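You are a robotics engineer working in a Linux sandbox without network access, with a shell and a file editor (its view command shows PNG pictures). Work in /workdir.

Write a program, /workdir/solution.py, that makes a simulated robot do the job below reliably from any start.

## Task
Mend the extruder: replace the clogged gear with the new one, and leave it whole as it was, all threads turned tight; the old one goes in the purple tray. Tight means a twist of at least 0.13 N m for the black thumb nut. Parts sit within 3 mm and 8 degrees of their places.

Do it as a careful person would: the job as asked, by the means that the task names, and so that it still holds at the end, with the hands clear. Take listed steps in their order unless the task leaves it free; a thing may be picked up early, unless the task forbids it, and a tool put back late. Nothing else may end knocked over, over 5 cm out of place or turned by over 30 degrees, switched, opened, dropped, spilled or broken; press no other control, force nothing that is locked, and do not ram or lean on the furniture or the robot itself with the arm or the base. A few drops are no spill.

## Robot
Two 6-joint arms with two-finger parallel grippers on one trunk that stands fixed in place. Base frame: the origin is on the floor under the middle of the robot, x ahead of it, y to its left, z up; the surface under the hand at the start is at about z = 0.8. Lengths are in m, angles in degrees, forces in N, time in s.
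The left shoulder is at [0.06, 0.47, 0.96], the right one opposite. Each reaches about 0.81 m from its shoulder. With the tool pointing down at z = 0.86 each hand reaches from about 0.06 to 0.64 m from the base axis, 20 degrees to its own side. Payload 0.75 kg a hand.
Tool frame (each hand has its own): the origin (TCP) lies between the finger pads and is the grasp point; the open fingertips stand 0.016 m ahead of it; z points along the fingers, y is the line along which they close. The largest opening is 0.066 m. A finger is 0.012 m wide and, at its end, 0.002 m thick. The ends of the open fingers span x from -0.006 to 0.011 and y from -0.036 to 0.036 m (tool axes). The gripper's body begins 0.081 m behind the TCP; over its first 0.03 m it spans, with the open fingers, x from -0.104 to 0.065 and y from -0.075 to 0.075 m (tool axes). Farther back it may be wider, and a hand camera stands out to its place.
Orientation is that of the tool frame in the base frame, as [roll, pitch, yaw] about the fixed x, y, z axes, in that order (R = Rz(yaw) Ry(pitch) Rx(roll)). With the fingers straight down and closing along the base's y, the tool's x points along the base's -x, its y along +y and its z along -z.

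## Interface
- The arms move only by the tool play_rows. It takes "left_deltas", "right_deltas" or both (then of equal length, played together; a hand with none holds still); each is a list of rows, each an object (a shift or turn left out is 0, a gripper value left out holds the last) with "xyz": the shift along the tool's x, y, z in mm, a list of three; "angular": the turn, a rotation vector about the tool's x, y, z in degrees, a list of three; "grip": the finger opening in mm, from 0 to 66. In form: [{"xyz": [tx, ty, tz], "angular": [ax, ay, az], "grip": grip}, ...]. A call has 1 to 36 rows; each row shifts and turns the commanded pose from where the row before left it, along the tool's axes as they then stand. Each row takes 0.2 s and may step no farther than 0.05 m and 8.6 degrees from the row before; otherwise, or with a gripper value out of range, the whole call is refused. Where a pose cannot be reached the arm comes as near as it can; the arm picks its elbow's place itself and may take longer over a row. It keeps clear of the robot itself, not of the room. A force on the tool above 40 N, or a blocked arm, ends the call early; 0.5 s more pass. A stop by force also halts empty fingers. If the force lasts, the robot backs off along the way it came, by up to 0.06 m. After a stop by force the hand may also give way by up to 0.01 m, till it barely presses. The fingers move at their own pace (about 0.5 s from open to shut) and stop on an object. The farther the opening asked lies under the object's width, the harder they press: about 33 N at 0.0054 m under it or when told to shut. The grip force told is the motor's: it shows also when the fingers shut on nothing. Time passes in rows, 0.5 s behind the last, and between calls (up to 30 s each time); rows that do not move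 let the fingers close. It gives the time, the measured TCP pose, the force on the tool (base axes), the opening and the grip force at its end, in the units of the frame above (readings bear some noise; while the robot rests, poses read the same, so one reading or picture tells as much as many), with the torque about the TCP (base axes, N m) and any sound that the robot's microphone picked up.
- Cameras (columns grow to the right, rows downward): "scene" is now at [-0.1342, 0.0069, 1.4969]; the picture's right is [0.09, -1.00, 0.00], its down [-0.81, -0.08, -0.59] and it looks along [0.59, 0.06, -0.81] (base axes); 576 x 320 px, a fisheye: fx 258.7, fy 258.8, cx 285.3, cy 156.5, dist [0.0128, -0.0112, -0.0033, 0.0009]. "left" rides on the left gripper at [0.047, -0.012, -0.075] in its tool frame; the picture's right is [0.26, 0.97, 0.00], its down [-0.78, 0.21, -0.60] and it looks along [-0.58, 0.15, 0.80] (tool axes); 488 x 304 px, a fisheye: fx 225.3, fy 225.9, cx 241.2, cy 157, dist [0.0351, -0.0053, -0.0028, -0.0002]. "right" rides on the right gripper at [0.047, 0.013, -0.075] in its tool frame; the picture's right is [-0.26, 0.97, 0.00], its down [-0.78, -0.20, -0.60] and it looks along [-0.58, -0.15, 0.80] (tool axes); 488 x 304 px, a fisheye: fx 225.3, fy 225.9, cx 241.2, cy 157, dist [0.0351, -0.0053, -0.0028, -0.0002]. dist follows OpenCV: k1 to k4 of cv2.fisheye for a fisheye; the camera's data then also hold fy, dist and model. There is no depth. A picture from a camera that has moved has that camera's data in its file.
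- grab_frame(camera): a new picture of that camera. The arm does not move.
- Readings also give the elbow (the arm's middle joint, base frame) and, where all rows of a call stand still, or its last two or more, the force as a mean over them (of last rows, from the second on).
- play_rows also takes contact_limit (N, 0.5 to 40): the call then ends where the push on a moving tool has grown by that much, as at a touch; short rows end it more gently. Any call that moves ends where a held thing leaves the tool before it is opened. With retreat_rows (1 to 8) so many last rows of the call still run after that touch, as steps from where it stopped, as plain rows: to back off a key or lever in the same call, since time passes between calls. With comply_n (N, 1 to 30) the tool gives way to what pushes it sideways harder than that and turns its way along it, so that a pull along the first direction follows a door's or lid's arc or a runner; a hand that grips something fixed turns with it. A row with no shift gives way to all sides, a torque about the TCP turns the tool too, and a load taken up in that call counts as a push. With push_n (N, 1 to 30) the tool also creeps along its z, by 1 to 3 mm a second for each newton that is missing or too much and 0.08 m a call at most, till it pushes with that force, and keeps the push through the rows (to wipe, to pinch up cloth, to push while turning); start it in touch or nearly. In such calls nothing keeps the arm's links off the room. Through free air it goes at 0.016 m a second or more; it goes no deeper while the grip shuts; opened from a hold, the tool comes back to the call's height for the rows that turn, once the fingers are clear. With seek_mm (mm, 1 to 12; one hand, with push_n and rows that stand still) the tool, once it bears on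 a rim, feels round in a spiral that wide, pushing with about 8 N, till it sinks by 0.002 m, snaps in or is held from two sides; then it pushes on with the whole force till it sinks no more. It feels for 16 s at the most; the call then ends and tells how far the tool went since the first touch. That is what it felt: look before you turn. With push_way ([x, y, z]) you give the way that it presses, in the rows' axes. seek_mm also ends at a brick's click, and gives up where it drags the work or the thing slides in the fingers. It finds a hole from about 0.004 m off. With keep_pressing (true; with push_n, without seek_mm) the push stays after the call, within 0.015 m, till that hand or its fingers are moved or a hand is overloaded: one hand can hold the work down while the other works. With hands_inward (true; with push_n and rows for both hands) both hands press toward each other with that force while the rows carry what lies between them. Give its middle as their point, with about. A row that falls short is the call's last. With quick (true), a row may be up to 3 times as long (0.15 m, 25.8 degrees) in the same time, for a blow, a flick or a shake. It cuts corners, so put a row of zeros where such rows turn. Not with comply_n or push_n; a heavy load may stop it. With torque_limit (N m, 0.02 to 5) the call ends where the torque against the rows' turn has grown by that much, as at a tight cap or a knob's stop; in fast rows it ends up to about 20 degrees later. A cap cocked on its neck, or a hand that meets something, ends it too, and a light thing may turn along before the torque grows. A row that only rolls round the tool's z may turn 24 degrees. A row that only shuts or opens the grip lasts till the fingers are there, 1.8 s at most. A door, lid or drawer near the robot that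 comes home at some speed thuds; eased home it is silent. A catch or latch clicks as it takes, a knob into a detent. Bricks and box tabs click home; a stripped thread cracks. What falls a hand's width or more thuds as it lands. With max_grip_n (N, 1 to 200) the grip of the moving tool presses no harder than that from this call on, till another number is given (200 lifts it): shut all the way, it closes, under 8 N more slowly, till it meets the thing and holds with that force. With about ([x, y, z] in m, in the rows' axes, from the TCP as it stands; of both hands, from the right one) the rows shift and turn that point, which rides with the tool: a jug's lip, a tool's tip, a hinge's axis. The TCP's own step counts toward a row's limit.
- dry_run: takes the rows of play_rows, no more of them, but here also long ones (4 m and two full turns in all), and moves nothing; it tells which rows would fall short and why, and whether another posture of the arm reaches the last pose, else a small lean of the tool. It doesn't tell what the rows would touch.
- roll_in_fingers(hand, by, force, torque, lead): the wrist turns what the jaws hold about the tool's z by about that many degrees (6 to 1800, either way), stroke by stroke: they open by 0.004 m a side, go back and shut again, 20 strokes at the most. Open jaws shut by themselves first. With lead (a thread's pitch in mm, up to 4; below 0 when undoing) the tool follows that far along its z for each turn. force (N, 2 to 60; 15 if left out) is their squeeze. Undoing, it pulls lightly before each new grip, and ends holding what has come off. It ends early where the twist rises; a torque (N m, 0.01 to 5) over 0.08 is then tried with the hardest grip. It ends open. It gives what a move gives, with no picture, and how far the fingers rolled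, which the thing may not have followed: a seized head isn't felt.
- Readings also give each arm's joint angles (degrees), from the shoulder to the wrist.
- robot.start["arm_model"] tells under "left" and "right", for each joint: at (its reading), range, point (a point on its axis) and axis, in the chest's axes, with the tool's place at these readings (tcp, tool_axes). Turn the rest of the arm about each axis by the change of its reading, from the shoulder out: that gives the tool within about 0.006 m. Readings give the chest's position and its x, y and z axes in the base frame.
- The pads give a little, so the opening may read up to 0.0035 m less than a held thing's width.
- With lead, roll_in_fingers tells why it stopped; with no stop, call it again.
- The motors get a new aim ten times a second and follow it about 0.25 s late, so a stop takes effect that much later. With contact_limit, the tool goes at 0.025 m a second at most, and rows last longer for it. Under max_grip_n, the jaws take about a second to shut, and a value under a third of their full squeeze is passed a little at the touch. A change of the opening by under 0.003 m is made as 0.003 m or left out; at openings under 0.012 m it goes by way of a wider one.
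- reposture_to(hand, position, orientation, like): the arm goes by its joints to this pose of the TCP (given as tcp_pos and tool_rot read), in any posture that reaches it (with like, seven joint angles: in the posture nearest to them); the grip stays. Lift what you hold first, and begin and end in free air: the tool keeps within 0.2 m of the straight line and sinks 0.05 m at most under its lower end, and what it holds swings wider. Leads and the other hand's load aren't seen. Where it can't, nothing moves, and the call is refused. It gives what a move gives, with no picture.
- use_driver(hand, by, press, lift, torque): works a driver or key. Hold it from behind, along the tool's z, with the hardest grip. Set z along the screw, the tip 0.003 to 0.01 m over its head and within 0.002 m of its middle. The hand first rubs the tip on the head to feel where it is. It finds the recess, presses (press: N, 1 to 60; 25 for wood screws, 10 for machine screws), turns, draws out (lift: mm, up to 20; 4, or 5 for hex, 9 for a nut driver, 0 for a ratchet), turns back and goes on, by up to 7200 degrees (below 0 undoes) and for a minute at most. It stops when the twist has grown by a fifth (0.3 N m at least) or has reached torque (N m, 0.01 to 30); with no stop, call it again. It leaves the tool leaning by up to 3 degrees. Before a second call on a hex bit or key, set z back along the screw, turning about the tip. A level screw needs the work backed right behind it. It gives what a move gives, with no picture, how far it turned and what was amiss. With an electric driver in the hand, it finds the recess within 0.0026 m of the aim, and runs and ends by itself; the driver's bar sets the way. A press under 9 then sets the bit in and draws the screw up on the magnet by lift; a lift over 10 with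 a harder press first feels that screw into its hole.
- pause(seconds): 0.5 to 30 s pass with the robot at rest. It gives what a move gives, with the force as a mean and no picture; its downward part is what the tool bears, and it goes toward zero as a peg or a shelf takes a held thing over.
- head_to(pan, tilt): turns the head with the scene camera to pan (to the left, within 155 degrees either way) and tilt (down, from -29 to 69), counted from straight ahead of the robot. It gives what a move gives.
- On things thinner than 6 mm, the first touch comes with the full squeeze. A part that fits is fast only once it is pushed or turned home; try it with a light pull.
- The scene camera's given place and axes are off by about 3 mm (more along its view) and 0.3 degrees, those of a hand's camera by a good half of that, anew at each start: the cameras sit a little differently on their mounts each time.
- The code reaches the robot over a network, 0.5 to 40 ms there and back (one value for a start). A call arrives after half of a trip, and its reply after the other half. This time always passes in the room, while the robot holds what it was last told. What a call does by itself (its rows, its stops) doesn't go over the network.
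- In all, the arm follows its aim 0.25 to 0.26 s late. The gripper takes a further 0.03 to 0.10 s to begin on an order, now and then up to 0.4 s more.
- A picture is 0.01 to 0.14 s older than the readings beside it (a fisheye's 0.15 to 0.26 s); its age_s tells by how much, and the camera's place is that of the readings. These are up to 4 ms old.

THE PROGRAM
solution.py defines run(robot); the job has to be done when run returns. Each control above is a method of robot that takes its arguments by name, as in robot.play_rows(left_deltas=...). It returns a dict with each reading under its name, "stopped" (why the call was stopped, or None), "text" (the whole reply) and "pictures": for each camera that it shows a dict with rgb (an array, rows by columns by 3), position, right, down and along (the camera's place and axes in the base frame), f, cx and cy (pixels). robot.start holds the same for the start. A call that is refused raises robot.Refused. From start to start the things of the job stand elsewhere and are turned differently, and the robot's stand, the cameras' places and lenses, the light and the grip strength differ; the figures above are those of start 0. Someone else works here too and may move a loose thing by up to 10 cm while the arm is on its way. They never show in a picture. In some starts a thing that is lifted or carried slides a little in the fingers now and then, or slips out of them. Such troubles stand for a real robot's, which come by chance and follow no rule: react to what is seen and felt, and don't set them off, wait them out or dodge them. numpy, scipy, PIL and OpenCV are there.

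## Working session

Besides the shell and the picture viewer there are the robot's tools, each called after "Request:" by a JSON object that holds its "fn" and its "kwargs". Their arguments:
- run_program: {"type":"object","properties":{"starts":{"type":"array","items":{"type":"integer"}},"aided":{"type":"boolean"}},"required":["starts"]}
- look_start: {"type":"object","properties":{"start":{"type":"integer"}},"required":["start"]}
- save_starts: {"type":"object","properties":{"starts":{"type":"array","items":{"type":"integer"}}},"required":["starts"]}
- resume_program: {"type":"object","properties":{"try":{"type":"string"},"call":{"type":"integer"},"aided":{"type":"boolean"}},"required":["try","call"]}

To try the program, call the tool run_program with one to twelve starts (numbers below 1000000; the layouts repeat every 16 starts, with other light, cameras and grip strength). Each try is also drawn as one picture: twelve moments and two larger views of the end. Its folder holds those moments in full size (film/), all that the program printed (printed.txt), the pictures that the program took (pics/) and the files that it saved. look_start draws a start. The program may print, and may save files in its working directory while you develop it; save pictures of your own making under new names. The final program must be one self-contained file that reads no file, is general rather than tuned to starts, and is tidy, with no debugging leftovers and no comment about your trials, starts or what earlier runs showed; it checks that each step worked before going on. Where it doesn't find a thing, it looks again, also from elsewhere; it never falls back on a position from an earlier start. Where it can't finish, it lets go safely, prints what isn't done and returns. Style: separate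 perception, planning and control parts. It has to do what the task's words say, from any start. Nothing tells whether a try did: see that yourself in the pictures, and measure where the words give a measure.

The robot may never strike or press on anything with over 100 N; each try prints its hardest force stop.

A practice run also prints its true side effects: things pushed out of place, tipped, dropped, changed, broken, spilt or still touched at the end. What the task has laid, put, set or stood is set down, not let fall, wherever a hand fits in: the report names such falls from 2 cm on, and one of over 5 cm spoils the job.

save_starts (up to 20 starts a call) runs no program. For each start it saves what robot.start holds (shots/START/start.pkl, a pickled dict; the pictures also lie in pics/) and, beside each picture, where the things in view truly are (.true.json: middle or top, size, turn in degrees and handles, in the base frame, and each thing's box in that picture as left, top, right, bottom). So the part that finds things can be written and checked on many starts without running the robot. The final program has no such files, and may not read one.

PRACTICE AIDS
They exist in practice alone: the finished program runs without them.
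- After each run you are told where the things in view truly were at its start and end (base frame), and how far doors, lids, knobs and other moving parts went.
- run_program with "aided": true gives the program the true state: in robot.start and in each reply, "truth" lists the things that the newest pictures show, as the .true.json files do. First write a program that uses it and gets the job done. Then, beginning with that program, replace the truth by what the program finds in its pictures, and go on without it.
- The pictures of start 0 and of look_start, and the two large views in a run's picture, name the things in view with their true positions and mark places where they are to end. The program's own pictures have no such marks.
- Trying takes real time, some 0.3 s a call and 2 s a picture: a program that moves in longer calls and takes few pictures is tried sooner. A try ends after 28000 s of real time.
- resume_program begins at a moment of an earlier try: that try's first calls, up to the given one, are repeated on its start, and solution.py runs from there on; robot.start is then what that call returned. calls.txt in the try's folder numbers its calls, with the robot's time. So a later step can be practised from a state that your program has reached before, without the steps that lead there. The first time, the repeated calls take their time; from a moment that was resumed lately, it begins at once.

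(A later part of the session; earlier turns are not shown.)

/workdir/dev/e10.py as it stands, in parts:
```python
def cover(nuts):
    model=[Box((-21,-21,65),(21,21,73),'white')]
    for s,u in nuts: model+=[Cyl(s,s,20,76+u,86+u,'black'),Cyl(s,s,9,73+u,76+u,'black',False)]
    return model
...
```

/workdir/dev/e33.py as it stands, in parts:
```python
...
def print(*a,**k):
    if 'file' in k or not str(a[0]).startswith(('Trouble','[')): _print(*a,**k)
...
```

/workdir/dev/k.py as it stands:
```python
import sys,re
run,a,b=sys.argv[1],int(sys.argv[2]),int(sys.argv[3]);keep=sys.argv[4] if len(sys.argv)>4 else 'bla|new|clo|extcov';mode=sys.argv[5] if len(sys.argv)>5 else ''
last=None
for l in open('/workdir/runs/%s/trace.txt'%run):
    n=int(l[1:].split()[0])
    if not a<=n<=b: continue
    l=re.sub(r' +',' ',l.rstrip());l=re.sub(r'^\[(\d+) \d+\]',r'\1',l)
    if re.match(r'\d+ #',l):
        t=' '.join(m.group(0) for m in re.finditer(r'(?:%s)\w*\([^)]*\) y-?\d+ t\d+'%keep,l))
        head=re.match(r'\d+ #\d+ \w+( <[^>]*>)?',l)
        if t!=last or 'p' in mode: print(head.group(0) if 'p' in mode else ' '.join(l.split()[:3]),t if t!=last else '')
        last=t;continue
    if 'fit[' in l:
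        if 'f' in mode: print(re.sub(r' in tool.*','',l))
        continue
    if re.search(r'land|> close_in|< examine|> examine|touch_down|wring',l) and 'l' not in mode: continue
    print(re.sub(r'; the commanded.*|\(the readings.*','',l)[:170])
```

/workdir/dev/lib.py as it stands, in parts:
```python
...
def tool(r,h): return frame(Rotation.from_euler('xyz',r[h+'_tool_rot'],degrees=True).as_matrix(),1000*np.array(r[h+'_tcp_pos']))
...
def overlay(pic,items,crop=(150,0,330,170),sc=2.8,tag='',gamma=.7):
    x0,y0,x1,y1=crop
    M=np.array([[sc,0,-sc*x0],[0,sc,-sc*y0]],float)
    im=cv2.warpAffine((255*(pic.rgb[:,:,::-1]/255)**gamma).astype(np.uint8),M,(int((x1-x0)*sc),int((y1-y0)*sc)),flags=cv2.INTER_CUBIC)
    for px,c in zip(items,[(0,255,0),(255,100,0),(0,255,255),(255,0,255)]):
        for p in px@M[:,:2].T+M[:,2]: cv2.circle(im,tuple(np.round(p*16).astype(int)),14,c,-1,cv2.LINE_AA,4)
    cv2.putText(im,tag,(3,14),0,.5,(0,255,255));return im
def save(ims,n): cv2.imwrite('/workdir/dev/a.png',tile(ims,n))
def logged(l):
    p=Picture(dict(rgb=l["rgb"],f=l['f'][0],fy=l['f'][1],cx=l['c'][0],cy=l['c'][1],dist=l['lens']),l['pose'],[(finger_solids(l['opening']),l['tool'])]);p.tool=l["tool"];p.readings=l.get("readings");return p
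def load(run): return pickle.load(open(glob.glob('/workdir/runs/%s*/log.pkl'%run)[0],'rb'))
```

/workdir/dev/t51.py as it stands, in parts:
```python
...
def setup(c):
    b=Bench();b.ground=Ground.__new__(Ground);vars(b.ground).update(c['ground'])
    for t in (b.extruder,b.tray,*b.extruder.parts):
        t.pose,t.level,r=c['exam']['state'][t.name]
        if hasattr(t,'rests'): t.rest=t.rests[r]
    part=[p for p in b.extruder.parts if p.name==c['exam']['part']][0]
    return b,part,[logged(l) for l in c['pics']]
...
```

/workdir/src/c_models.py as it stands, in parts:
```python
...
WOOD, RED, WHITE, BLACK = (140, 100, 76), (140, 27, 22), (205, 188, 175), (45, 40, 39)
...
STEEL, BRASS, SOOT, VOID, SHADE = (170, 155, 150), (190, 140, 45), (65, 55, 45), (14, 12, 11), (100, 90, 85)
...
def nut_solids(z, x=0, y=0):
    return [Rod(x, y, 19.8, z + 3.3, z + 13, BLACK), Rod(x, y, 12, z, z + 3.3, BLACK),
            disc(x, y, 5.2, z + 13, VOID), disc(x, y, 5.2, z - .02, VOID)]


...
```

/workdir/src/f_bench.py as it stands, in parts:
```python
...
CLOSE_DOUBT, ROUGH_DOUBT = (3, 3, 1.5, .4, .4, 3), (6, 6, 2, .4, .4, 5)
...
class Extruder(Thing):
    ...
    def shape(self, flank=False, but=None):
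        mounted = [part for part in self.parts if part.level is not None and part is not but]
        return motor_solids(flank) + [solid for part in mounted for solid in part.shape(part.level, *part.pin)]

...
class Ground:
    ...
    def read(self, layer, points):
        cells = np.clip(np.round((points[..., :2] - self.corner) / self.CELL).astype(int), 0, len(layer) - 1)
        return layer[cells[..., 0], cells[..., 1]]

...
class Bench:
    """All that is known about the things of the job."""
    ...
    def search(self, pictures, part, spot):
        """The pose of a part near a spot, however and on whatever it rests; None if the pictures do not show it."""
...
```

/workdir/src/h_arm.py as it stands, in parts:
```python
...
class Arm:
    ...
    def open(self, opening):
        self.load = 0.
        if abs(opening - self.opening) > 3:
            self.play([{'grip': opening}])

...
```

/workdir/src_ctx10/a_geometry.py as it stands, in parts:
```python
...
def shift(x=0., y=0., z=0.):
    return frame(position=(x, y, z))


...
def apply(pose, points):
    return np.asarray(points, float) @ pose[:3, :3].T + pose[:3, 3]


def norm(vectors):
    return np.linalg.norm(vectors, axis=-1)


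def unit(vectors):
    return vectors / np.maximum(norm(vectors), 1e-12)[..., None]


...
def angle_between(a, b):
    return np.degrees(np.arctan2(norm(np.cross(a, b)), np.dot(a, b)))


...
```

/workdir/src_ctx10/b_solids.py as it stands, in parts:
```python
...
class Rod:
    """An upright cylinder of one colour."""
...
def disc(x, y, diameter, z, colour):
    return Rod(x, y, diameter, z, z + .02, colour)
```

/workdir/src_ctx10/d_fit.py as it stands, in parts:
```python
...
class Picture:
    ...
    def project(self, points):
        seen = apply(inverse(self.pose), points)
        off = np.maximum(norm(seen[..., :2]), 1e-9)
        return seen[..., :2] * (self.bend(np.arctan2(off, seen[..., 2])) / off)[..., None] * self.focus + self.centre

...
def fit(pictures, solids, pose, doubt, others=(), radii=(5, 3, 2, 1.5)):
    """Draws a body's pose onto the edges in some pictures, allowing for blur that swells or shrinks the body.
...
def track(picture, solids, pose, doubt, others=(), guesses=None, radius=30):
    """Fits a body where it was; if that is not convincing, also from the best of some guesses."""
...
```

View /workdir/dev/a.png

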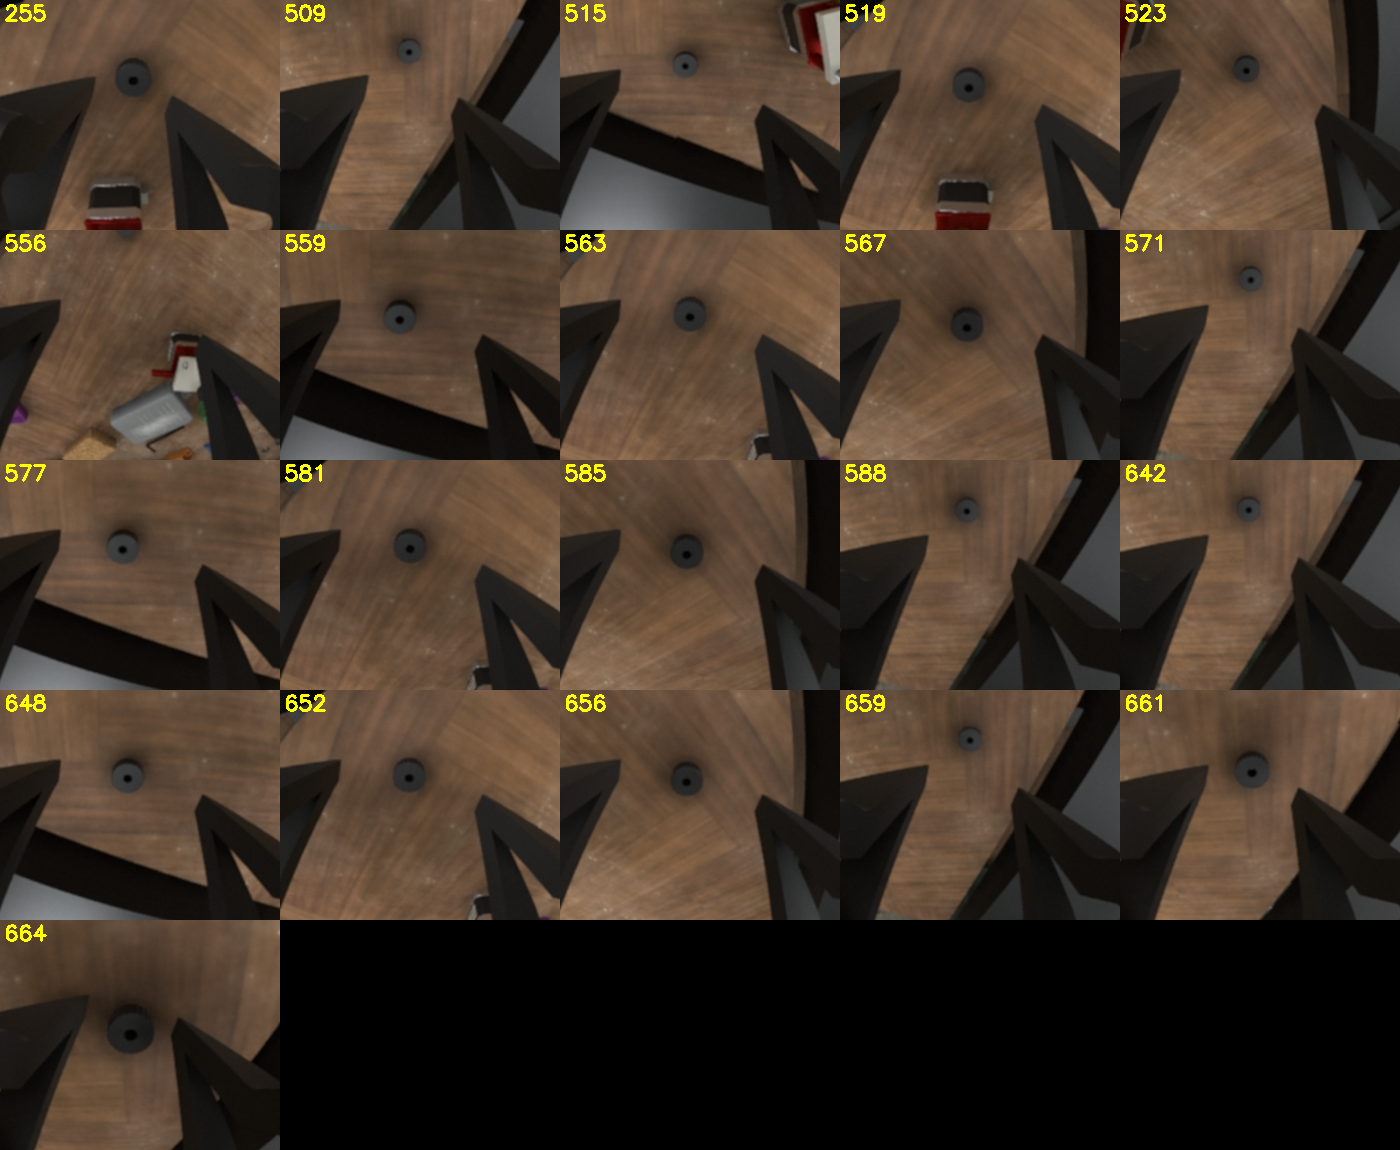

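```bash
cd /workdir; python3 dev/k.py 044_start96 290 300 'new' fp | cut -c1-200; echo ...; python3 dev/k.py 044_start96 300 392 'new' | cut -c1-160; echo ...; python3 dev/k.py 044_start96 458 480 'extcov' f | cut -c1-200
```

```text
292 #53 place <432.8 117.4 888.5 y-124.1 t0.9,2.8> newgea(427,124,69) y-74 t1
292 fit[3] 0.48 n50 <434.6 118.9 858.9 y-96.4 t-0.8,0.2> moved [ 0.2 -0.1 0.6]
292 fit[12] 0.69 n261 <434.9 119.4 800.7 y-169.0 t-0.1,0.1> moved [0. 0.2 0.7]
294 #54 place <434.0 117.0 873.8 y-124.1 t1.5,2.6> newgea(427,124,54) y-74 t1
294 fit[3] 0.70 n32 <435.1 118.0 843.2 y-96.5 t-0.3,-0.0> moved [-0.2 -0.7 -0.3]
294 fit[12] 0.76 n261 <434.9 119.0 800.5 y-169.0 t0.6,-0.1> moved [-0. -0.4 0.5]
298 #55 put_on <435.4 118.4 903.9 y-124.0 t1.3,2.1> newgea(428,124,54) y-74 t0
298 fit[15] 0.69 n329 <435.3 118.8 800.4 y-168.9 t0.0,0.2> moved [ 0.4 -0.2 0.4]
298 is_seated new gear = False
298 !!! RECOVER the new gear is not where it was
...
301 > find new gear
304 #56 examine newgea(428,124,54) y-74 t0
312 attitude 0.65 <430.1 114.3 846.2 y59.9 t16.3,14.6> mid [432.9 116.9 855.5] from [435.3 119. 861.5]
312 attitude 0.64 <430.4 114.2 845.4 y31.0 t14.9,14.9> mid [433. 116.8 854.7] from [430.3 114. 844. ]
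312 attitude 0.48 <435.1 119.8 860.7 y-60.3 t-1.0,-20.1> mid [434.9 116.3 870. ] from [435.3 111.5 879. ]
312 examine ( ) new gear [435.3 119. ] = True rest 0 askew 1 level None <430.1 114.3 846.2 y-120.1 t16.3,14.6>
312 crowded False gap 2.7 opening 41
312 > pick_up new gear -80.77
325 < close_in =
326 shuts_on 16.43 = True 13.3
326 > draw_off None
328 #63 draw_off newgea(427,124,75) y-71 t1
328 < draw_off = True
329 > put_at [350. 40.]
329 > set_down <350.0 39.4 831.3 y50.7 t0.1,-0.1> 4
337 > find new gear
342 #64 examine newgea(349,48,10) y-84 t0
350 attitude 0.90 <356.0 43.6 800.6 y-120.1 t-0.4,0.1> mid [356. 43.6 810.6] from [356.4 42. 811.5]
350 examine ( ) new gear [348.9 37. ] = True rest 0 askew 0 level None <356.0 43.6 800.6 y-120.1 t-0.4,0.1>
350 crowded False gap 33.2 opening 35
350 > pick_up new gear -80.77
363 < close_in =
364 shuts_on 13.72 = True 13.3
365 > put_on new gear
365 > offer new gear 45
367 #71 place newgea(427,126,108) y-77 t1
370 #72 place newgea(427,125,79) y-77 t1
373 #73 place newgea(426,125,78) y-77 t1
373 < offer = ( )
376 #74 place newgea(426,125,71) y-78 t1
380 #75 place newgea(426,125,68) y-77 t0
382 #76 place newgea(427,125,54) y-77 t1
386 #77 put_on newgea(427,125,54) y-77 t0
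386 is_seated new gear = False
386 !!! RECOVER the new gear is not where it was
389 > find new gear
...
459 #95 put_on extcov(464,313,4) y-146 t0
459 fit[15] 0.75 n314 <433.8 120.4 800.9 y-168.8 t0.3,0.3> moved [-0.3 0. 0.9]
459 is_seated new gear = True
459 === done; next ck7 at call 459
459 === STEP 7 refit cover
459 crowded False gap 88.1 opening 63
459 > pick_up cover -35.70
464 fit[3] 1.00 n105 <472.9 308.2 800.0 y-146.1 t-0.1,-0.0> moved [-0.4 0.1 0. ]
466 #97 close_in extcov(516,281,4) y-146 t0
466 fit[3] 0.02 n128 <467.5 284.9 800.1 y-158.0 t-0.0,-0.0> moved [ -5.4 -23.3 0.1]
466 !!! RECOVER the cover is not where it was
468 > find cover
479 attitude 0.98 <525.5 275.5 799.0 y-146.3 t-0.1,0.2> mid [525.5 275.6 803. ] from [525.4 273.2 804. ]
479 examine ( ) cover [472.9 308.2] = True rest 0 askew 0 level None <525.5 275.5 799.0 y-146.3 t-0.1,0.2>
479 crowded False gap 77.9 opening 63
479 > pick_up cover -35.70
```

```bash
cd /workdir; ls dev/*.py | tr '\n' ' '; cat dev/show.py; nproc; du -sh runs; ls runs/*/log.pkl | wc -l
```

```text
dev/am.py dev/arm.py dev/ctl.py dev/e10.py dev/e11.py dev/e12.py dev/e13.py dev/e14.py dev/e15.py dev/e16.py dev/e17.py dev/e18.py dev/e2.py dev/e20.py dev/e21.py dev/e3.py dev/e30.py dev/e31.py dev/e32.py dev/e33.py dev/e4.py dev/e5.py dev/e6.py dev/e7.py dev/e8.py dev/e9.py dev/ends.py dev/final_043.py dev/h.py dev/k.py dev/kin.py dev/lib.py dev/multi.py dev/names.py dev/plot.py dev/res.py dev/show.py dev/sn.py dev/sub.py dev/t1.py dev/t10.py dev/t11.py dev/t12.py dev/t13.py dev/t14.py dev/t15.py dev/t16.py dev/t17.py dev/t18.py dev/t19.py dev/t2.py dev/t20.py dev/t21.py dev/t22.py dev/t3.py dev/t30.py dev/t31.py dev/t32.py dev/t33.py dev/t4.py dev/t40.py dev/t41.py dev/t42.py dev/t43.py dev/t5.py dev/t50.py dev/t51.py dev/t52.py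 dev/t53.py dev/t54.py dev/t55.py dev/t56.py dev/t57.py dev/t58.py dev/t6.py dev/t7.py dev/t8.py dev/t9.py dev/tab.py dev/vis.py dev/w.py dev/x.py import sys
exec(open('/workdir/dev/lib.py').read())
L=load(sys.argv[1]);idx=eval('np.arange(len(L))[%s]'%sys.argv[2])
x0,y0,x1,y1,sc,n=eval(sys.argv[3]) if len(sys.argv)>3 else (140,10,340,190,1.9,4)
save([overlay(logged(L[i]),L[i]['fits'][-3:] if len(sys.argv)<5 else [],(x0,y0,x1,y1),sc,'%d %s'%(i,L[i]['tag'])) for i in idx],n)
2
8.8G	runs
100
```

```bash
cd /workdir; cat dev/lib.py; python3 dev/show.py 044_start96 "[55,77,95,56,57,58]" "170,20,330,160,2.6,3" x
```

```text
import sys,pickle,glob,time
sys.path.insert(0,'/workdir/dev')
for f in sorted(glob.glob('/workdir/src/[a-j]_*.py')): exec(open(f).read())
from plot import grid as tile,plot
np.set_printoptions(suppress=True,precision=2,linewidth=180)
def tool(r,h): return frame(Rotation.from_euler('xyz',r[h+'_tool_rot'],degrees=True).as_matrix(),1000*np.array(r[h+'_tcp_pos']))
def mm(T): T=T.copy();T[:3,3]*=1000;return T
def overlay(pic,items,crop=(150,0,330,170),sc=2.8,tag='',gamma=.7):
    x0,y0,x1,y1=crop
    M=np.array([[sc,0,-sc*x0],[0,sc,-sc*y0]],float)
    im=cv2.warpAffine((255*(pic.rgb[:,:,::-1]/255)**gamma).astype(np.uint8),M,(int((x1-x0)*sc),int((y1-y0)*sc)),flags=cv2.INTER_CUBIC)
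    for px,c in zip(items,[(0,255,0),(255,100,0),(0,255,255),(255,0,255)]):
        for p in px@M[:,:2].T+M[:,2]: cv2.circle(im,tuple(np.round(p*16).astype(int)),14,c,-1,cv2.LINE_AA,4)
    cv2.putText(im,tag,(3,14),0,.5,(0,255,255));return im
def save(ims,n): cv2.imwrite('/workdir/dev/a.png',tile(ims,n))
def logged(l):
    p=Picture(dict(rgb=l["rgb"],f=l['f'][0],fy=l['f'][1],cx=l['c'][0],cy=l['c'][1],dist=l['lens']),l['pose'],[(finger_solids(l['opening']),l['tool'])]);p.tool=l["tool"];p.readings=l.get("readings");return p
def load(run): return pickle.load(open(glob.glob('/workdir/runs/%s*/log.pkl'%run)[0],'rb'))
```

View /workdir/dev/a.png

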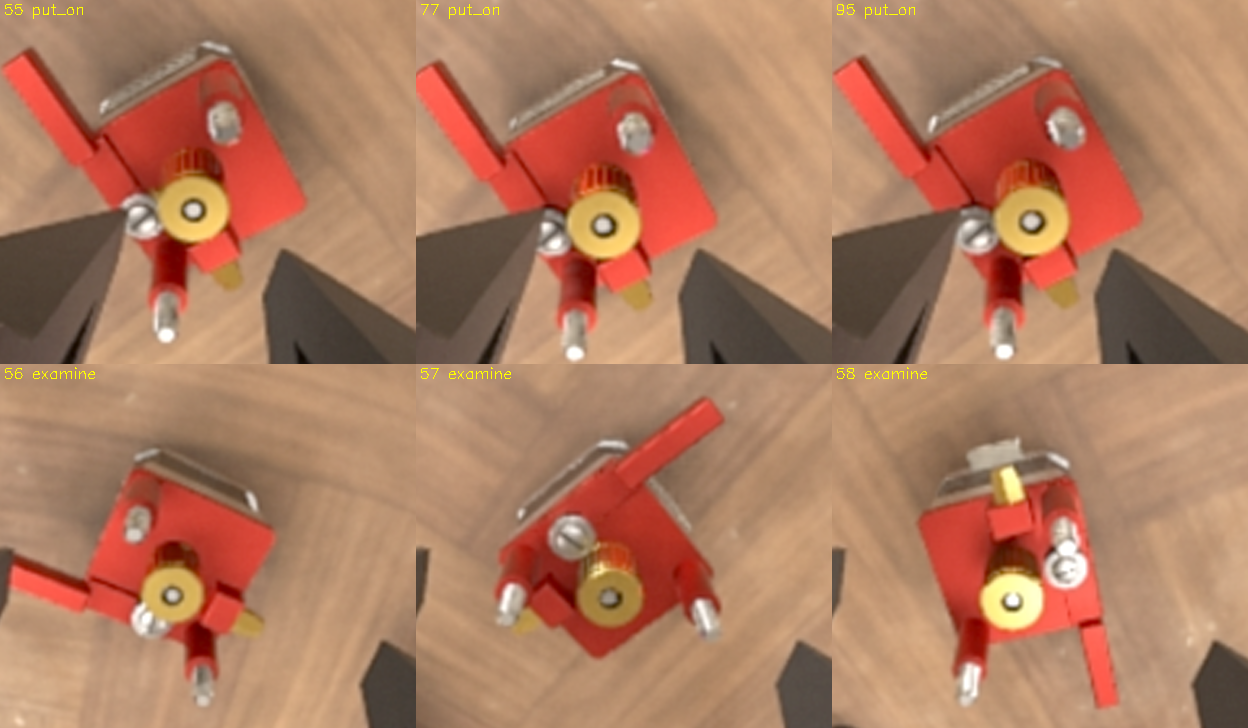

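```bash
cd /workdir; cat > dev/t60.py <<'E'
exec(open('/workdir/dev/lib.py').read())
import os
out=dict(nut=[],seat=[],gear=[])
for f in sorted(glob.glob('/workdir/runs/0[2-4]*/log.pkl')):
    run=f.split('/')[-2]
    if run<'026': continue
    try: L=pickle.load(open(f,'rb'))
    except Exception: continue
    for i,l in enumerate(L):
        if 'poses' not in l or not l['poses']: continue
        e={k:l[k] for k in ('rgb','f','c','lens','pose','opening','tool','truth','poses','tag')};e['run']=run;e['i']=i
        if l['tag']=='put_on': out['seat'].append(e)
        elif l['tag'] in('close_in','put_at','put_in_tray'):
            n,p,T,sh=l['poses'][-1]
            if n==4 and abs(p[2,3]-800)<.1 and p[2,2]>.99: out['nut'].append(e)
            if n==3 and abs(p[2,3]-800)<.1 and p[2,2]>.99: out['gear'].append(e)
print({k:len(v) for k,v in out.items()})
pickle.dump(out,open('/workdir/dev/cases.pkl','wb'))
E
python3 dev/t60.py; ls -la dev/cases.pkl
```

```text
{'nut': 606, 'seat': 81, 'gear': 743}
-rw-r--r-- 1 agent agent 641175122 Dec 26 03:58 dev/cases.pkl
```

```bash
cd /workdir; cat > dev/t61.py <<'E'
exec(open('/workdir/dev/lib.py').read())
C=pickle.load(open('/workdir/dev/cases.pkl','rb'))
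b=Bench();ex=b.extruder
def variants(part):
    if part is b.cover: return [part.solids]
    return [part.solids,[disc(0,0,14.9,20,BRASS)],[Rod(0,0,14.9,18.5,20,BRASS)],[Rod(0,0,14.9,0,19.9,RED),disc(0,0,14.9,19.98,BRASS)]]
rows=[]
for e in C['seat']:
    n,p,T,sh=e['poses'][-1]
    if n not in(15,18): print('?',e['run'],n);continue
    part=b.new_gear if n==15 else b.cover
    for q in ex.parts: q.level=None
    b.new_gear.level=44;b.cover.level=65 if n==18 else None
    pic=logged(e);rest=[(ex.shape(but=part),T)];r=[]
    for s in variants(part):
        for dz,dx in((0,0),(-4,0),(0,12)):
            seat=T@shift(dx,0,part.seat+dz)
            pose,share=fit([pic],s,seat,(.3,.3,4,.01,.01,.01),rest);r+=[share,(pose-seat)[2,3]]
    tz=[t['centre'][2] for t in e['truth'].get('new gear' if n==15 else 'extruder cover',[])]
    rows.append((n,r,e['run'],tz))
for n in(15,18):
    A=np.array([r[1] for r in rows if r[0]==n]);print(n,len(A),sorted(set(round(z,3) for r in rows if r[0]==n for z in r[3])))
    for k in range(0,A.shape[1],6):
        print(' share',np.percentile(A[:,k],[0,5,25,50,100]),'dz',np.percentile(A[:,k+1],[0,5,50,95,100]),'| high4: pass',((A[:,k+2]>.45)&(abs(A[:,k+3])<2.5)).sum(),'| aside pass',((A[:,k+4]>.45)&(abs(A[:,k+5])<2.5)).sum())
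E
python3 dev/t61.py
```

```text
? 027_start1 14
? 027_start1 17
? 027_start3 14
? 027_start3 17
? 027_start5 14
? 027_start5 17
? 027_start7 14
? 027_start7 17
? 027_start9 14
? 029_start11 14
? 029_start11 17
? 029_start3 14
? 029_start3 17
? 029_start7 14
? 029_start7 17
? 029_start9 14
? 029_start9 17
? 033_start32 14
? 033_start32 17
? 033_start33 14
? 033_start33 17
? 033_start34 14
? 033_start34 17
? 033_start36 14
? 033_start36 17
? 033_start37 14
? 033_start37 17
? 033_start38 14
? 033_start38 17
? 033_start40 14
? 033_start40 17
? 033_start44 14
? 033_start44 17
? 033_start45 14
? 033_start45 17
? 033_start46 14
? 033_start46 17
? 033_start47 14
? 033_start47 17
15 22 [0.854]
 share [0.4  0.45 0.52 0.56 0.74] dz [-1.23 -0.77  0.11  0.95  1.06] | high4: pass 0 | aside pass 0
 share [0.7  0.72 0.75 0.79 0.91] dz [-1.76 -1.44 -0.82  0.08  0.24] | high4: pass 3 | aside pass 0
 share [0.71 0.74 0.78 0.82 0.93] dz [-1.25 -1.11 -0.26  0.38  0.43] | high4: pass 0 | aside pass 0
 share [0.64 0.69 0.75 0.77 0.88] dz [-1.82 -1.56 -0.51  0.27  0.28] | high4: pass 3 | aside pass 0
18 20 [0.869]
 share [0.96 0.99 1.   1.   1.  ] dz [-0.18 -0.16  0.11  0.59  0.61] | high4: pass 0 | aside pass 0
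```

```bash
cd /workdir; cat > dev/t62.py <<'E'
exec(open('/workdir/dev/lib.py').read())
C=pickle.load(open('/workdir/dev/cases.pkl','rb'))
for k in('nut','gear'):
    sh=np.array([e['poses'][-1][3] for e in C[k]]);print(k,np.percentile(sh,[1,2,5,10,25,50]))
    low=sorted(C[k],key=lambda e:e['poses'][-1][3])[:30]
    ims=[]
    for e in low:
        pic=logged(e);n,p,T,s=e['poses'][-1];c=pic.project(apply(p,(0,0,8)))
        ims.append(overlay(pic,[],(c[0]-40,c[1]-40,c[0]+40,c[1]+40),1.6,'%.2f %s'%(s,e['run'].replace('_start',' ')),1))
    globals()['ims_'+k]=ims
save(ims_nut+ims_gear,10)
E
python3 dev/t62.py
```

```text
nut [0.36 0.4  0.47 0.56 0.73 0.88]
gear [0.01 0.11 0.64 0.75 0.81 0.89]Traceback (most recent call last):
  File "/workdir/dev/t62.py", line 11, in <module>
    save(ims_nut+ims_gear,10)
    ~~~~^^^^^^^^^^^^^^^^^^^^^
  File "<string>", line 15, in save
  File "/workdir/dev/plot.py", line 20, in grid
    return np.vstack([np.hstack(ims[i:i+n]) for i in range(0,len(ims),n)])
                      ~~~~~~~~~^^^^^^^^^^^^
    return _nx.concatenate(arrs, 1, dtype=dtype, casting=casting)
           ~~~~~~~~~~~~~~~^^^^^^^^^^^^^^^^^^^^^^^^^^^^^^^^^^^^^^^
ValueError: all the input array dimensions except for the concatenation axis must match exactly, but along dimension 0, the array at index 0 has size 128 and the array at index 1 has size 127
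```

View /workdir/dev/a.png

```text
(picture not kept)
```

```bash
cd /workdir; sed -i 's/c=pic.project(apply(p,(0,0,8)))/c=pic.project(apply(p,(0,0,8))).round()/' dev/t62.py; python3 dev/t62.py
```

```text
nut [0.36 0.4  0.47 0.56 0.73 0.88]
gear [0.01 0.11 0.64 0.75 0.81 0.89]
```

View /workdir/dev/a.png

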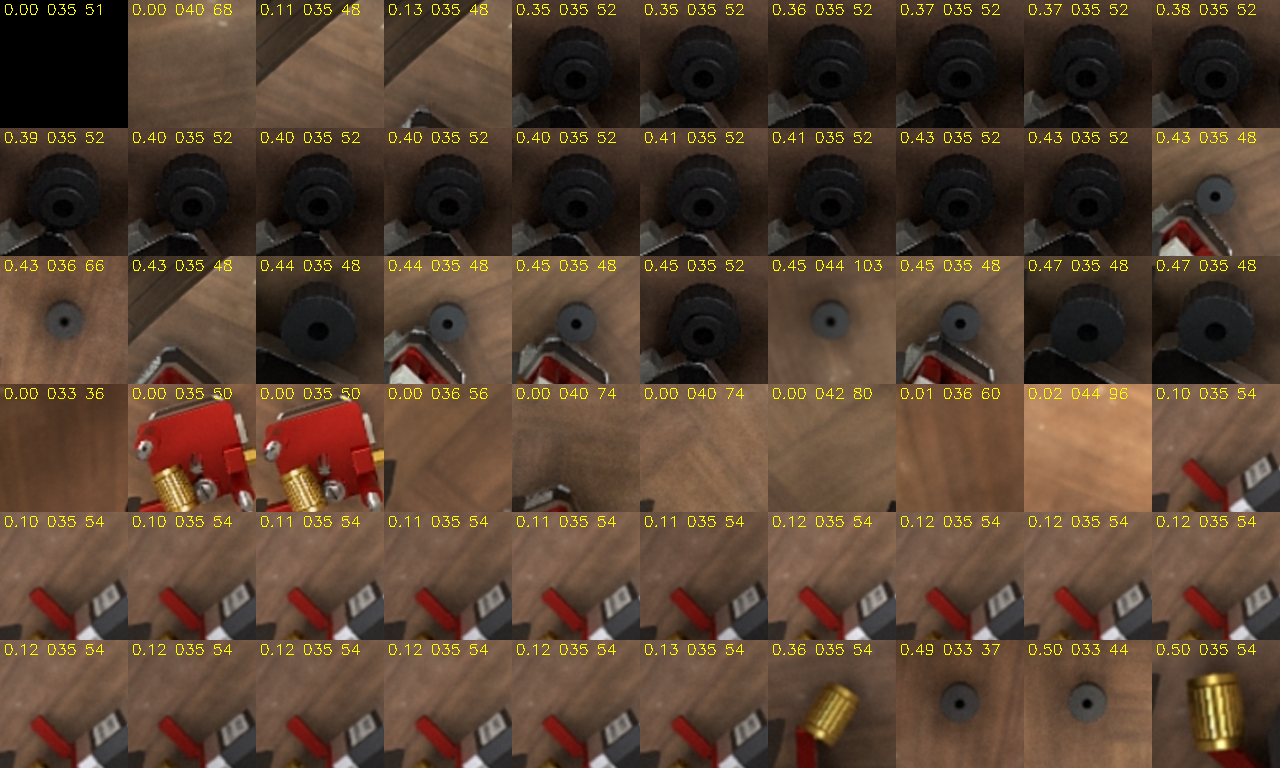

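```bash
cd /workdir; cat > dev/t63.py <<'E'
exec(open('/workdir/dev/lib.py').read())
C=pickle.load(open('/workdir/dev/cases.pkl','rb'))['nut']
def lit(c): return [Rod(0,0,19.8,3.3,13,c),Rod(0,0,12,0,3.3,c),disc(0,0,5.2,13,VOID),disc(0,0,5.2,-.02,VOID)]
C=[e for e in C if e['poses'][-1][3]>.3]
C=sorted(C,key=lambda e:e['poses'][-1][3])[:200:2]
V=[nut_solids(0),lit((60,58,60)),lit((72,70,72)),lit((85,80,82))]
R=[]
for e in C:
    pic=logged(e);n,p,T,s=e['poses'][-1];r=[]
    for v in V:
        P,sh=track(pic,v,p,ROUGH_DOUBT);r+=[sh,norm((P-T)[:2,3])]
        q=shift(*(70*unit((pic.tool[:2,0]*-1)+pic.tool[:2,1])))@p
        r.append(track(pic,v,q,ROUGH_DOUBT)[1])
    R.append(r)
R=np.array(R)
for k in range(len(V)):
    print(k,'share',np.percentile(R[:,3*k],[0,5,25,50]),'best of both',np.percentile(np.maximum(R[:,0],R[:,3*k]),[0,5,25,50]),'moved',np.percentile(R[:,3*k+1],[50,95,100]),'empty',np.percentile(R[:,3*k+2],[50,90,97,100]))
print(R[:26][:,::3])
E
python3 dev/t63.py
```

```text
0 share [0.34 0.4  0.54 0.66] best of both [0.34 0.4  0.54 0.66] moved [0.   0.22 0.33] empty [0.   0.24 0.34 0.76]
1 share [0.4  0.48 0.72 0.81] best of both [0.4  0.48 0.72 0.81] moved [0.05 0.23 0.54] empty [0.01 0.26 0.36 0.85]
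2 share [0.43 0.56 0.77 0.86] best of both [0.43 0.56 0.77 0.86] moved [0.07 0.23 0.39] empty [0.03 0.27 0.36 0.85]
3 share [0.55 0.64 0.81 0.9 ] best of both [0.55 0.64 0.81 0.9 ] moved [0.08 0.23 0.42] empty [0.04 0.25 0.37 0.85]
[[0.34 0.4  0.43 0.55]
 [0.35 0.44 0.52 0.65]
 [0.37 0.48 0.59 0.66]
 [0.4  0.45 0.5  0.57]
 [0.4  0.48 0.53 0.58]
 [0.4  0.45 0.56 0.64]
 [0.41 0.51 0.57 0.63]
 [0.41 0.51 0.56 0.59]
 [0.43 0.69 0.85 0.95]
 [0.45 0.58 0.64 0.7 ]
 [0.45 0.59 0.73 0.84]
 [0.45 0.68 0.85 0.97]
 [0.48 0.57 0.62 0.68]
 [0.48 0.61 0.66 0.7 ]
 [0.48 0.71 0.84 0.9 ]
 [0.48 0.63 0.74 0.82]
 [0.49 0.6  0.66 0.71]
 [0.49 0.64 0.78 0.86]
 [0.52 0.62 0.65 0.68]
 [0.5  0.63 0.67 0.72]
 [0.5  0.64 0.7  0.73]
 [0.51 0.77 0.95 1.  ]
 [0.53 0.63 0.68 0.75]
 [0.53 0.77 0.91 0.97]
 [0.54 0.7  0.78 0.89]
 [0.54 0.76 0.88 0.94]]
```

```bash
cd /workdir; ls -lt dev/t5*.py | head -12; grep -l "exam" dev/t*.py; cat dev/t56.py | head -60
```

```text
-rw-r--r-- 1 agent agent  625 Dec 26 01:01 dev/t58.py
-rw-r--r-- 1 agent agent 1040 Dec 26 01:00 dev/t57.py
-rw-r--r-- 1 agent agent  960 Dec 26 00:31 dev/t56.py
-rw-r--r-- 1 agent agent  770 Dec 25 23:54 dev/t55.py
-rw-r--r-- 1 agent agent 1152 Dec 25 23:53 dev/t54.py
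-rw-r--r-- 1 agent agent  321 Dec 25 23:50 dev/t53.py
-rw-r--r-- 1 agent agent  429 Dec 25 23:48 dev/t52.py
-rw-r--r-- 1 agent agent 1924 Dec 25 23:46 dev/t51.py
-rw-r--r-- 1 agent agent 2083 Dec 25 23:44 dev/t50.py
-rw-r--r-- 1 agent agent 1786 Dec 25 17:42 dev/t5.py
dev/t50.py
dev/t51.py
dev/t54.py
dev/t55.py
dev/t56.py
import sys
exec(open('/workdir/dev/t51.py').read().split("if __name__")[0])
sh=np.array([60,470,960.])
for k in eval(sys.argv[1]):
    c=C[k];b,part,pics=setup(c);ok=b.examine(pics,part,c['exam']['spot'])
    L=inverse(b.extruder.pose)@part.pose
    print(k,'mid',apply(L,part.middle).round(1),'axis',L[:3,2].round(2),'pinch %.1f'%part.rest.pinch,[p.name for p in b.extruder.parts if p.level is not None])
    for side in part.rest.sides[::2]:
      for up in (0,4):
        o=[]
        for slack,along in ((22,0),(10,0),(7,-4.5),(7,4.5)):
            g=shift(along,0,up)@part.grasp(side,0);op=part.breadth(g)+slack
            P=swept_points(part.pose@inverse(g),op,part.breadth(g));loc=apply(inverse(b.extruder.pose),P)
            hit={i:int((norm(np.maximum(np.maximum(s.corners.min(0)-loc,loc-s.corners.max(0)),0))<1.5).sum()) for i,s in enumerate(b.extruder.solids)}
            o.append({i:n for i,n in hit.items() if n})
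        print('  ',side,up,o)
```

```bash
cd /workdir; cat dev/t50.py; echo ------; cat dev/t51.py; ls -la dev/*.pkl; df -h . | tail -1; free -g
```

```text
exec(open('/workdir/dev/lib.py').read())
import re
NAMES={'first nut':'black thumb nut','second nut':'black thumb nut','cover':'extruder cover','new gear':'new gear','old gear':'clogged gear'}
cases=[]
for d in sorted(glob.glob('/workdir/runs/035_*')):
    L=pickle.load(open(d+'/log.pkl','rb'));g=None;seen=[]
    for i,l in enumerate(L):
        if 'exam' not in l: continue
        e=l['exam'];g=e['ground'] or g
        if i+2>=len(L): continue
        tr={}
        for k in range(max(i-3,0),min(i+6,len(L))):
            if abs(k-i-1)<=1 or not tr.get(NAMES[e['part']]):
                for n,ts in L[k]['truth'].items():
                    if abs(k-i-1)<=1:
                        for t in ts:
                            if not any(norm(np.array(t['centre'])-u['centre'])<.003 for u in tr.get(n,[])): tr.setdefault(n,[]).append(t)
        ts=tr.get(NAMES[e['part']],[])
        if 'nut' in e['part']:
            o='second nut' if e['part']=='first nut' else 'first nut';p,lv,_=e['state'][o]
            op=p[:3,3] if p is not None else apply(e['state']['extruder'][0],(*STUDS[o=='second nut'],lv))
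            ts=[t for t in ts if norm(1000*np.array(t['centre'])-op-(0,0,6))>20]
        t=min(ts,key=lambda t:norm(1000*np.array(t['centre'][:2])-e['spot'])) if ts else None
        c=None if t is None else 1000*np.array(t['centre'])
        near=c is not None and abs(c[:2]-e['spot']).max()<62
        key=(e['part'],tuple(np.round(c/6)) if near else None,tuple(np.round(e['spot']/(12 if near else 40))),tuple(np.round(e['state']['extruder'][0][:2,3]/10)) if near else 0)
        if key in seen: continue
        seen.append(key)
        cases.append(dict(run=d[-2:],i=i,pics=[{k:v for k,v in x.items() if k not in('exam','fits','poses')} for x in L[i:i+3]],exam=e,ground=g,truth=t if near else None,all=tr))
        if near: print(len(cases)-1,d[-2:],i,e['part'],e['spot'].round(),c,t['yaw'],t['tilt'],'ex d %.0f'%norm(c[:2]-e['state']['extruder'][0][:2,3]))
print(len(cases),sum(c['truth'] is None for c in cases))
pickle.dump(cases,open('/workdir/dev/cases.pkl','wb'))
------
import os
os.environ['OMP_NUM_THREADS']=os.environ['OPENBLAS_NUM_THREADS']='1'
exec(open('/workdir/dev/lib.py').read())
cv2.setNumThreads(1)
C=pickle.load(open('/workdir/dev/cases.pkl','rb'))
def setup(c):
    b=Bench();b.ground=Ground.__new__(Ground);vars(b.ground).update(c['ground'])
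    for t in (b.extruder,b.tray,*b.extruder.parts):
        t.pose,t.level,r=c['exam']['state'][t.name]
        if hasattr(t,'rests'): t.rest=t.rests[r]
    part=[p for p in b.extruder.parts if p.name==c['exam']['part']][0]
    return b,part,[logged(l) for l in c['pics']]
def one(k):
    c=C[k];b,part,pics=setup(c);spot=c['exam']['spot'];t0=time.time()
    known = [(b.extruder.shape(flank=True, but=part), b.extruder.pose), *b.bodies(but=[part, b.extruder])]
    steps = np.arange(-60, 61, 2.5)
    points = np.stack(np.meshgrid(spot[0] + steps, spot[1] + steps, TABLE + np.arange(4, 96, 2.5)), -1).reshape(-1, 3)
    points = points[(points[:, 2] < b.floor(points)) & b.ground.on_table(points)]
    res=[]
    if len(points):
      for m in whereabouts(pics,part.solids[0].colour,part.radius,points,known,b.ground.on_table):
        T,sh=attitude(pics,part,m,known);res.append((m,T,sh,[Outline(p,part.solids,T,known).pixels for p in pics],apply(T,part.middle)))
        if sh>.75: break
    return k,res,time.time()-t0
if __name__=='__main__':
    from multiprocessing import Pool
    ks=eval(sys.argv[1]);R={}
    for k,res,dt in Pool(2).imap(one,ks):
        c=C[k];t=c['truth'];R[k]=res
        s='%d %s %s '%(k,c['run'],c['exam']['part'][:8])+('z%d t%d'%(1000*t['centre'][2]-800,t['tilt']) if t else '--')
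        for m,T,sh,px,mid in res:
            s+=' | %.2f n%d'%(sh,sum(map(len,px)))
            if t and (sh>.5 or len(res)==1): e=mid-1000*np.array(t['centre']);s+=' e(%.0f,%.0f,%.0f) t%.0f'%(*e,angle_between(T[:3,2],(0,0,1)))
        print(s,'%.0fs'%dt,flush=True)
    pickle.dump(R,open('/workdir/dev/res51.pkl','wb'))
-rw-r--r-- 1 agent agent 641175122 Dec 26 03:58 dev/cases.pkl
-rw-r--r-- 1 agent agent 246366118 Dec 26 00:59 dev/cases035.pkl
-rw-r--r-- 1 agent agent    238314 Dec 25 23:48 dev/res51.pkl
-rw-r--r-- 1 agent agent     30773 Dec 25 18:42 dev/truths.pkl
/dev/vda        252G   12G   71G  14% /
               total        used        free      shared  buff/cache   available
Mem:               3           0           1           0           1           3
Swap:              0           0           0
```

```bash
cd /workdir; mv dev/cases.pkl dev/cases_look.pkl; sed -i 's#dev/cases.pkl#dev/cases_look.pkl#' dev/t60.py dev/t61.py dev/t62.py dev/t63.py
sed -e "s#sorted(glob.glob('/workdir/runs/035_\*'))#sorted(glob.glob('/workdir/runs/03[5-9]_*')+glob.glob('/workdir/runs/04[0-2]_*'))#" -e "s#if i+2>=len(L): continue#if i+2>=len(L) or 'nut' not in e['part'] or g is None: continue#" -e "s#^        if near: print.*##" -e "s#run=d\[-2:\]#run=d[-11:]#" dev/t50.py > dev/t64.py; python3 dev/t64.py
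cat > dev/t65.py <<'E'
exec(open('/workdir/dev/t51.py').read().split("def one")[0])
COL=eval(sys.argv[1])
def one(k):
    c=C[k];out=[]
    for col in COL:
        b,part,pics=setup(c)
        for n in b.nuts:
            for s in n.solids[:2]: s.colour=col
        sh=[];att=globals()['attitude']
        def spy(*a):
            r=att(*a);sh.append(r[1]);return r
        globals()['attitude']=spy
        try: T=b.search(pics,part,c['exam']['spot'])
        finally: globals()['attitude']=att
        t=c['truth']
        if T is None: out.append(('miss' if t else 'ok-',max(sh+[0])));continue
        if t is None: out.append(('false',max(sh)));continue
        e=apply(T,part.middle)-1000*np.array(t['centre']);ti=angle_between(T[:3,2],(0,0,1));tt=t['tilt']
        out.append(('wrong' if norm(e[:2])>17 or abs(e[2])>6 else 'tilt' if abs(min(ti,180-ti)-min(tt,180-tt))>15 else 'ok',max(sh)))
    return k,out
if __name__=='__main__':
    from multiprocessing import Pool
    from collections import Counter
    R=[]
    for k,o in Pool(2).imap(one,range(len(C))):
        R.append(o)
        if any(x[0][:2]!='ok' for x in o): print(k,C[k]['run'],C[k]['i'],['%s %.2f'%x for x in o],flush=True)
    for j,col in enumerate(COL):
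        print(col,dict(Counter(o[j][0] for o in R)),'ok shares',np.percentile([o[j][1] for o in R if o[j][0]=='ok'],[0,10,25,50]),'empty',np.percentile([o[j][1] for o in R if o[j][0] in('ok-','false')],[50,90,100]))
E
time timeout 560 python3 dev/t65.py "[BLACK,(66,63,65),(85,80,82)]"
```

```text
Traceback (most recent call last):
  File "/workdir/dev/t64.py", line 6, in <module>
    L=pickle.load(open(d+'/log.pkl','rb'));g=None;seen=[]
                  ~~~~^^^^^^^^^^^^^^^^^^^
FileNotFoundError: [Errno 2] No such file or directory: '/workdir/runs/037_start59/log.pkl'
Traceback (most recent call last):
  File "/workdir/dev/t65.py", line 1, in <module>
    exec(open('/workdir/dev/t51.py').read().split("def one")[0])
    ~~~~^^^^^^^^^^^^^^^^^^^^^^^^^^^^^^^^^^^^^^^^^^^^^^^^^^^^^^^^
  File "<string>", line 5, in <module>
FileNotFoundError: [Errno 2] No such file or directory: '/workdir/dev/cases.pkl'

real	0m0.325s
user	0m0.281s
sys	0m0.044s
```

```bash
cd /workdir; sed -i "s#^    L=pickle.load(open(d+'/log.pkl','rb'))#    if not glob.glob(d+'/log.pkl'): continue\n&#" dev/t64.py; python3 dev/t64.py; time timeout 540 python3 dev/t65.py "[BLACK,(66,63,65),(85,80,82)]"
```

```text
163 57
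5 035_start48 67 ['false 0.99', 'false 0.99', 'false 0.99']
32 035_start48 496 ['ok 1.00', 'wrong 1.00', 'wrong 0.66']
33 035_start48 505 ['miss 0.29', 'miss 0.30', 'miss 0.20']
35 035_start48 513 ['miss 0.26', 'miss 0.21', 'miss 0.20']
37 035_start48 520 ['miss 0.34', 'miss 0.28', 'miss 0.39']
38 035_start48 526 ['miss 0.35', 'miss 0.32', 'miss 0.32']
39 035_start48 530 ['miss 0.13', 'miss 0.22', 'miss 0.25']
40 035_start48 537 ['miss 0.39', 'miss 0.31', 'miss 0.30']
41 035_start48 545 ['miss 0.02', 'miss 0.17', 'miss 0.13']
42 035_start48 558 ['miss 0.48', 'miss 0.38', 'miss 0.32']
43 035_start48 562 ['miss 0.09', 'miss 0.20', 'miss 0.15']
44 035_start48 572 ['miss 0.30', 'miss 0.43', 'miss 0.42']
45 035_start48 577 ['miss 0.39', 'miss 0.21', 'miss 0.19']
47 035_start48 591 ['miss 0.53', 'miss 0.41', 'miss 0.32']
49 035_start48 599 ['miss 0.13', 'miss 0.23', 'miss 0.27']
50 035_start48 606 ['miss 0.27', 'miss 0.28', 'miss 0.24']
51 035_start48 623 ['miss 0.23', 'miss 0.19', 'miss 0.22']
54 035_start48 670 ['miss 0.32', 'miss 0.45', 'miss 0.45']
55 035_start48 677 ['miss 0.28', 'miss 0.15', 'miss 0.37']
56 035_start48 680 ['miss 0.11', 'miss 0.14', 'miss 0.20']
57 035_start48 691 ['miss 0.24', 'miss 0.27', 'miss 0.35']
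58 035_start48 694 ['miss 0.37', 'miss 0.35', 'miss 0.22']
59 035_start48 698 ['miss 0.38', 'miss 0.32', 'miss 0.31']
60 035_start48 702 ['miss 0.35', 'miss 0.23', 'miss 0.18']
61 035_start48 705 ['miss 0.40', 'miss 0.45', 'miss 0.54']
62 035_start48 708 ['miss 0.43', 'miss 0.41', 'miss 0.30']
81 035_start52 84 ['false 0.62', 'ok- 0.52', 'ok- 0.53']
real	9m0.027s
user	0m0.359s
sys	0m0.207s
```

```bash
cd /workdir; sed -i "s#imap(one,range(len(C)))#imap(one,[k for k in range(len(C)) if not 32<k<66])#" dev/t65.py; nohup python3 dev/t65.py "[BLACK,(66,63,65),(85,80,82)]" > dev/t65.out 2>&1 & sleep 570; cat /workdir/dev/t65.out
```

```text
5 035_start48 67 ['false 0.99', 'false 0.99', 'false 0.99']
32 035_start48 496 ['ok 1.00', 'wrong 1.00', 'wrong 0.66']
81 035_start52 84 ['false 0.62', 'ok- 0.52', 'ok- 0.53']
126 040_start64 77 ['miss 0.30', 'miss 0.95', 'ok 0.76']
```

```bash
cd /workdir; sleep 200; cat dev/t65.out; pgrep -f t65.py | wc -l
```

```text
5 035_start48 67 ['false 0.99', 'false 0.99', 'false 0.99']
32 035_start48 496 ['ok 1.00', 'wrong 1.00', 'wrong 0.66']
81 035_start52 84 ['false 0.62', 'ok- 0.52', 'ok- 0.53']
126 040_start64 77 ['miss 0.30', 'miss 0.95', 'ok 0.76']
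128 040_start64 87 ['miss 0.39', 'miss 0.44', 'miss 0.29']
143 040_start68 70 ['false 0.93', 'false 0.83', 'false 0.93']
155 040_start71 67 ['false 0.60', 'ok- 0.32', 'ok- 0.12']
3
```

```bash
cd /workdir; sleep 60; cat dev/t65.out | tail -5; python3 - <<'E'
exec(open('/workdir/dev/t51.py').read().split("def one")[0])
ims=[]
for k in (5,32,81,126,128,143,155):
    c=C[k]
    for l in c['pics']:
        ims.append(overlay(logged(l),[],(110,10,380,210),.78,'%d'%k,1))
    print(k,c['exam']['part'],c['exam']['spot'],c['exam']['state']['extruder'][0][:3,3],[(np.array(t['centre'])*1000,t['tilt']) for t in c['all'].get('black thumb nut',[])])
while len(ims)%6: ims.append(0*ims[0])
save(ims,6)
E
```

```text
155 040_start71 67 ['false 0.60', 'ok- 0.32', 'ok- 0.12']
157 040_start71 95 ['false 0.94', 'ok- 0.41', 'ok- 0.37']
(45, 40, 39) {'ok': 77, 'false': 5, 'ok-': 46, 'miss': 2} ok shares [0.58 0.64 0.75 0.88] empty [0.06 0.39 0.99]
(66, 63, 65) {'ok': 76, 'false': 2, 'ok-': 49, 'wrong': 1, 'miss': 2} ok shares [0.69 0.83 0.9  0.96] empty [0.17 0.46 0.99]
(85, 80, 82) {'ok': 77, 'false': 2, 'ok-': 49, 'wrong': 1, 'miss': 1} ok shares [0.75 0.88 0.93 0.97] empty [0.19 0.47 0.99]
5 first nut [450.37 119.79] [444.28 110.78 801.97] [(array([437., 138., 880.]), 0), (array([441., 116., 880.]), 0)]
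32 first nut [489.28 153.53] [435.58 120.16 801.87] [(array([431., 147., 880.]), 0), (array([540., 204., 806.]), 180)]
81 first nut [189.41  45.06] [326.5    9.35 802.02] [(array([260.,  10., 806.]), 0)]
126 first nut [402.86  77.09] [403.81  99.77 801.91] [(array([373.,  95., 880.]), 0), (array([448.,  34., 806.]), 0)]
128 first nut [458.52  31.66] [381.74 120.08 802.08] [(array([352., 114., 880.]), 0), (array([448.,  34., 806.]), 0), (array([445., 109., 807.]), 0)]
143 first nut [363.73  58.91] [364.52  62.51 801.22] [(array([359.,  86., 880.]), 0), (array([350.,  68., 883.]), 90)]
155 second nut [487.29  80.74] [419.74 129.56 799.8 ] [(array([ -258., -2421.,    10.]), 90), (array([443., 202., 806.]), 0)]
```

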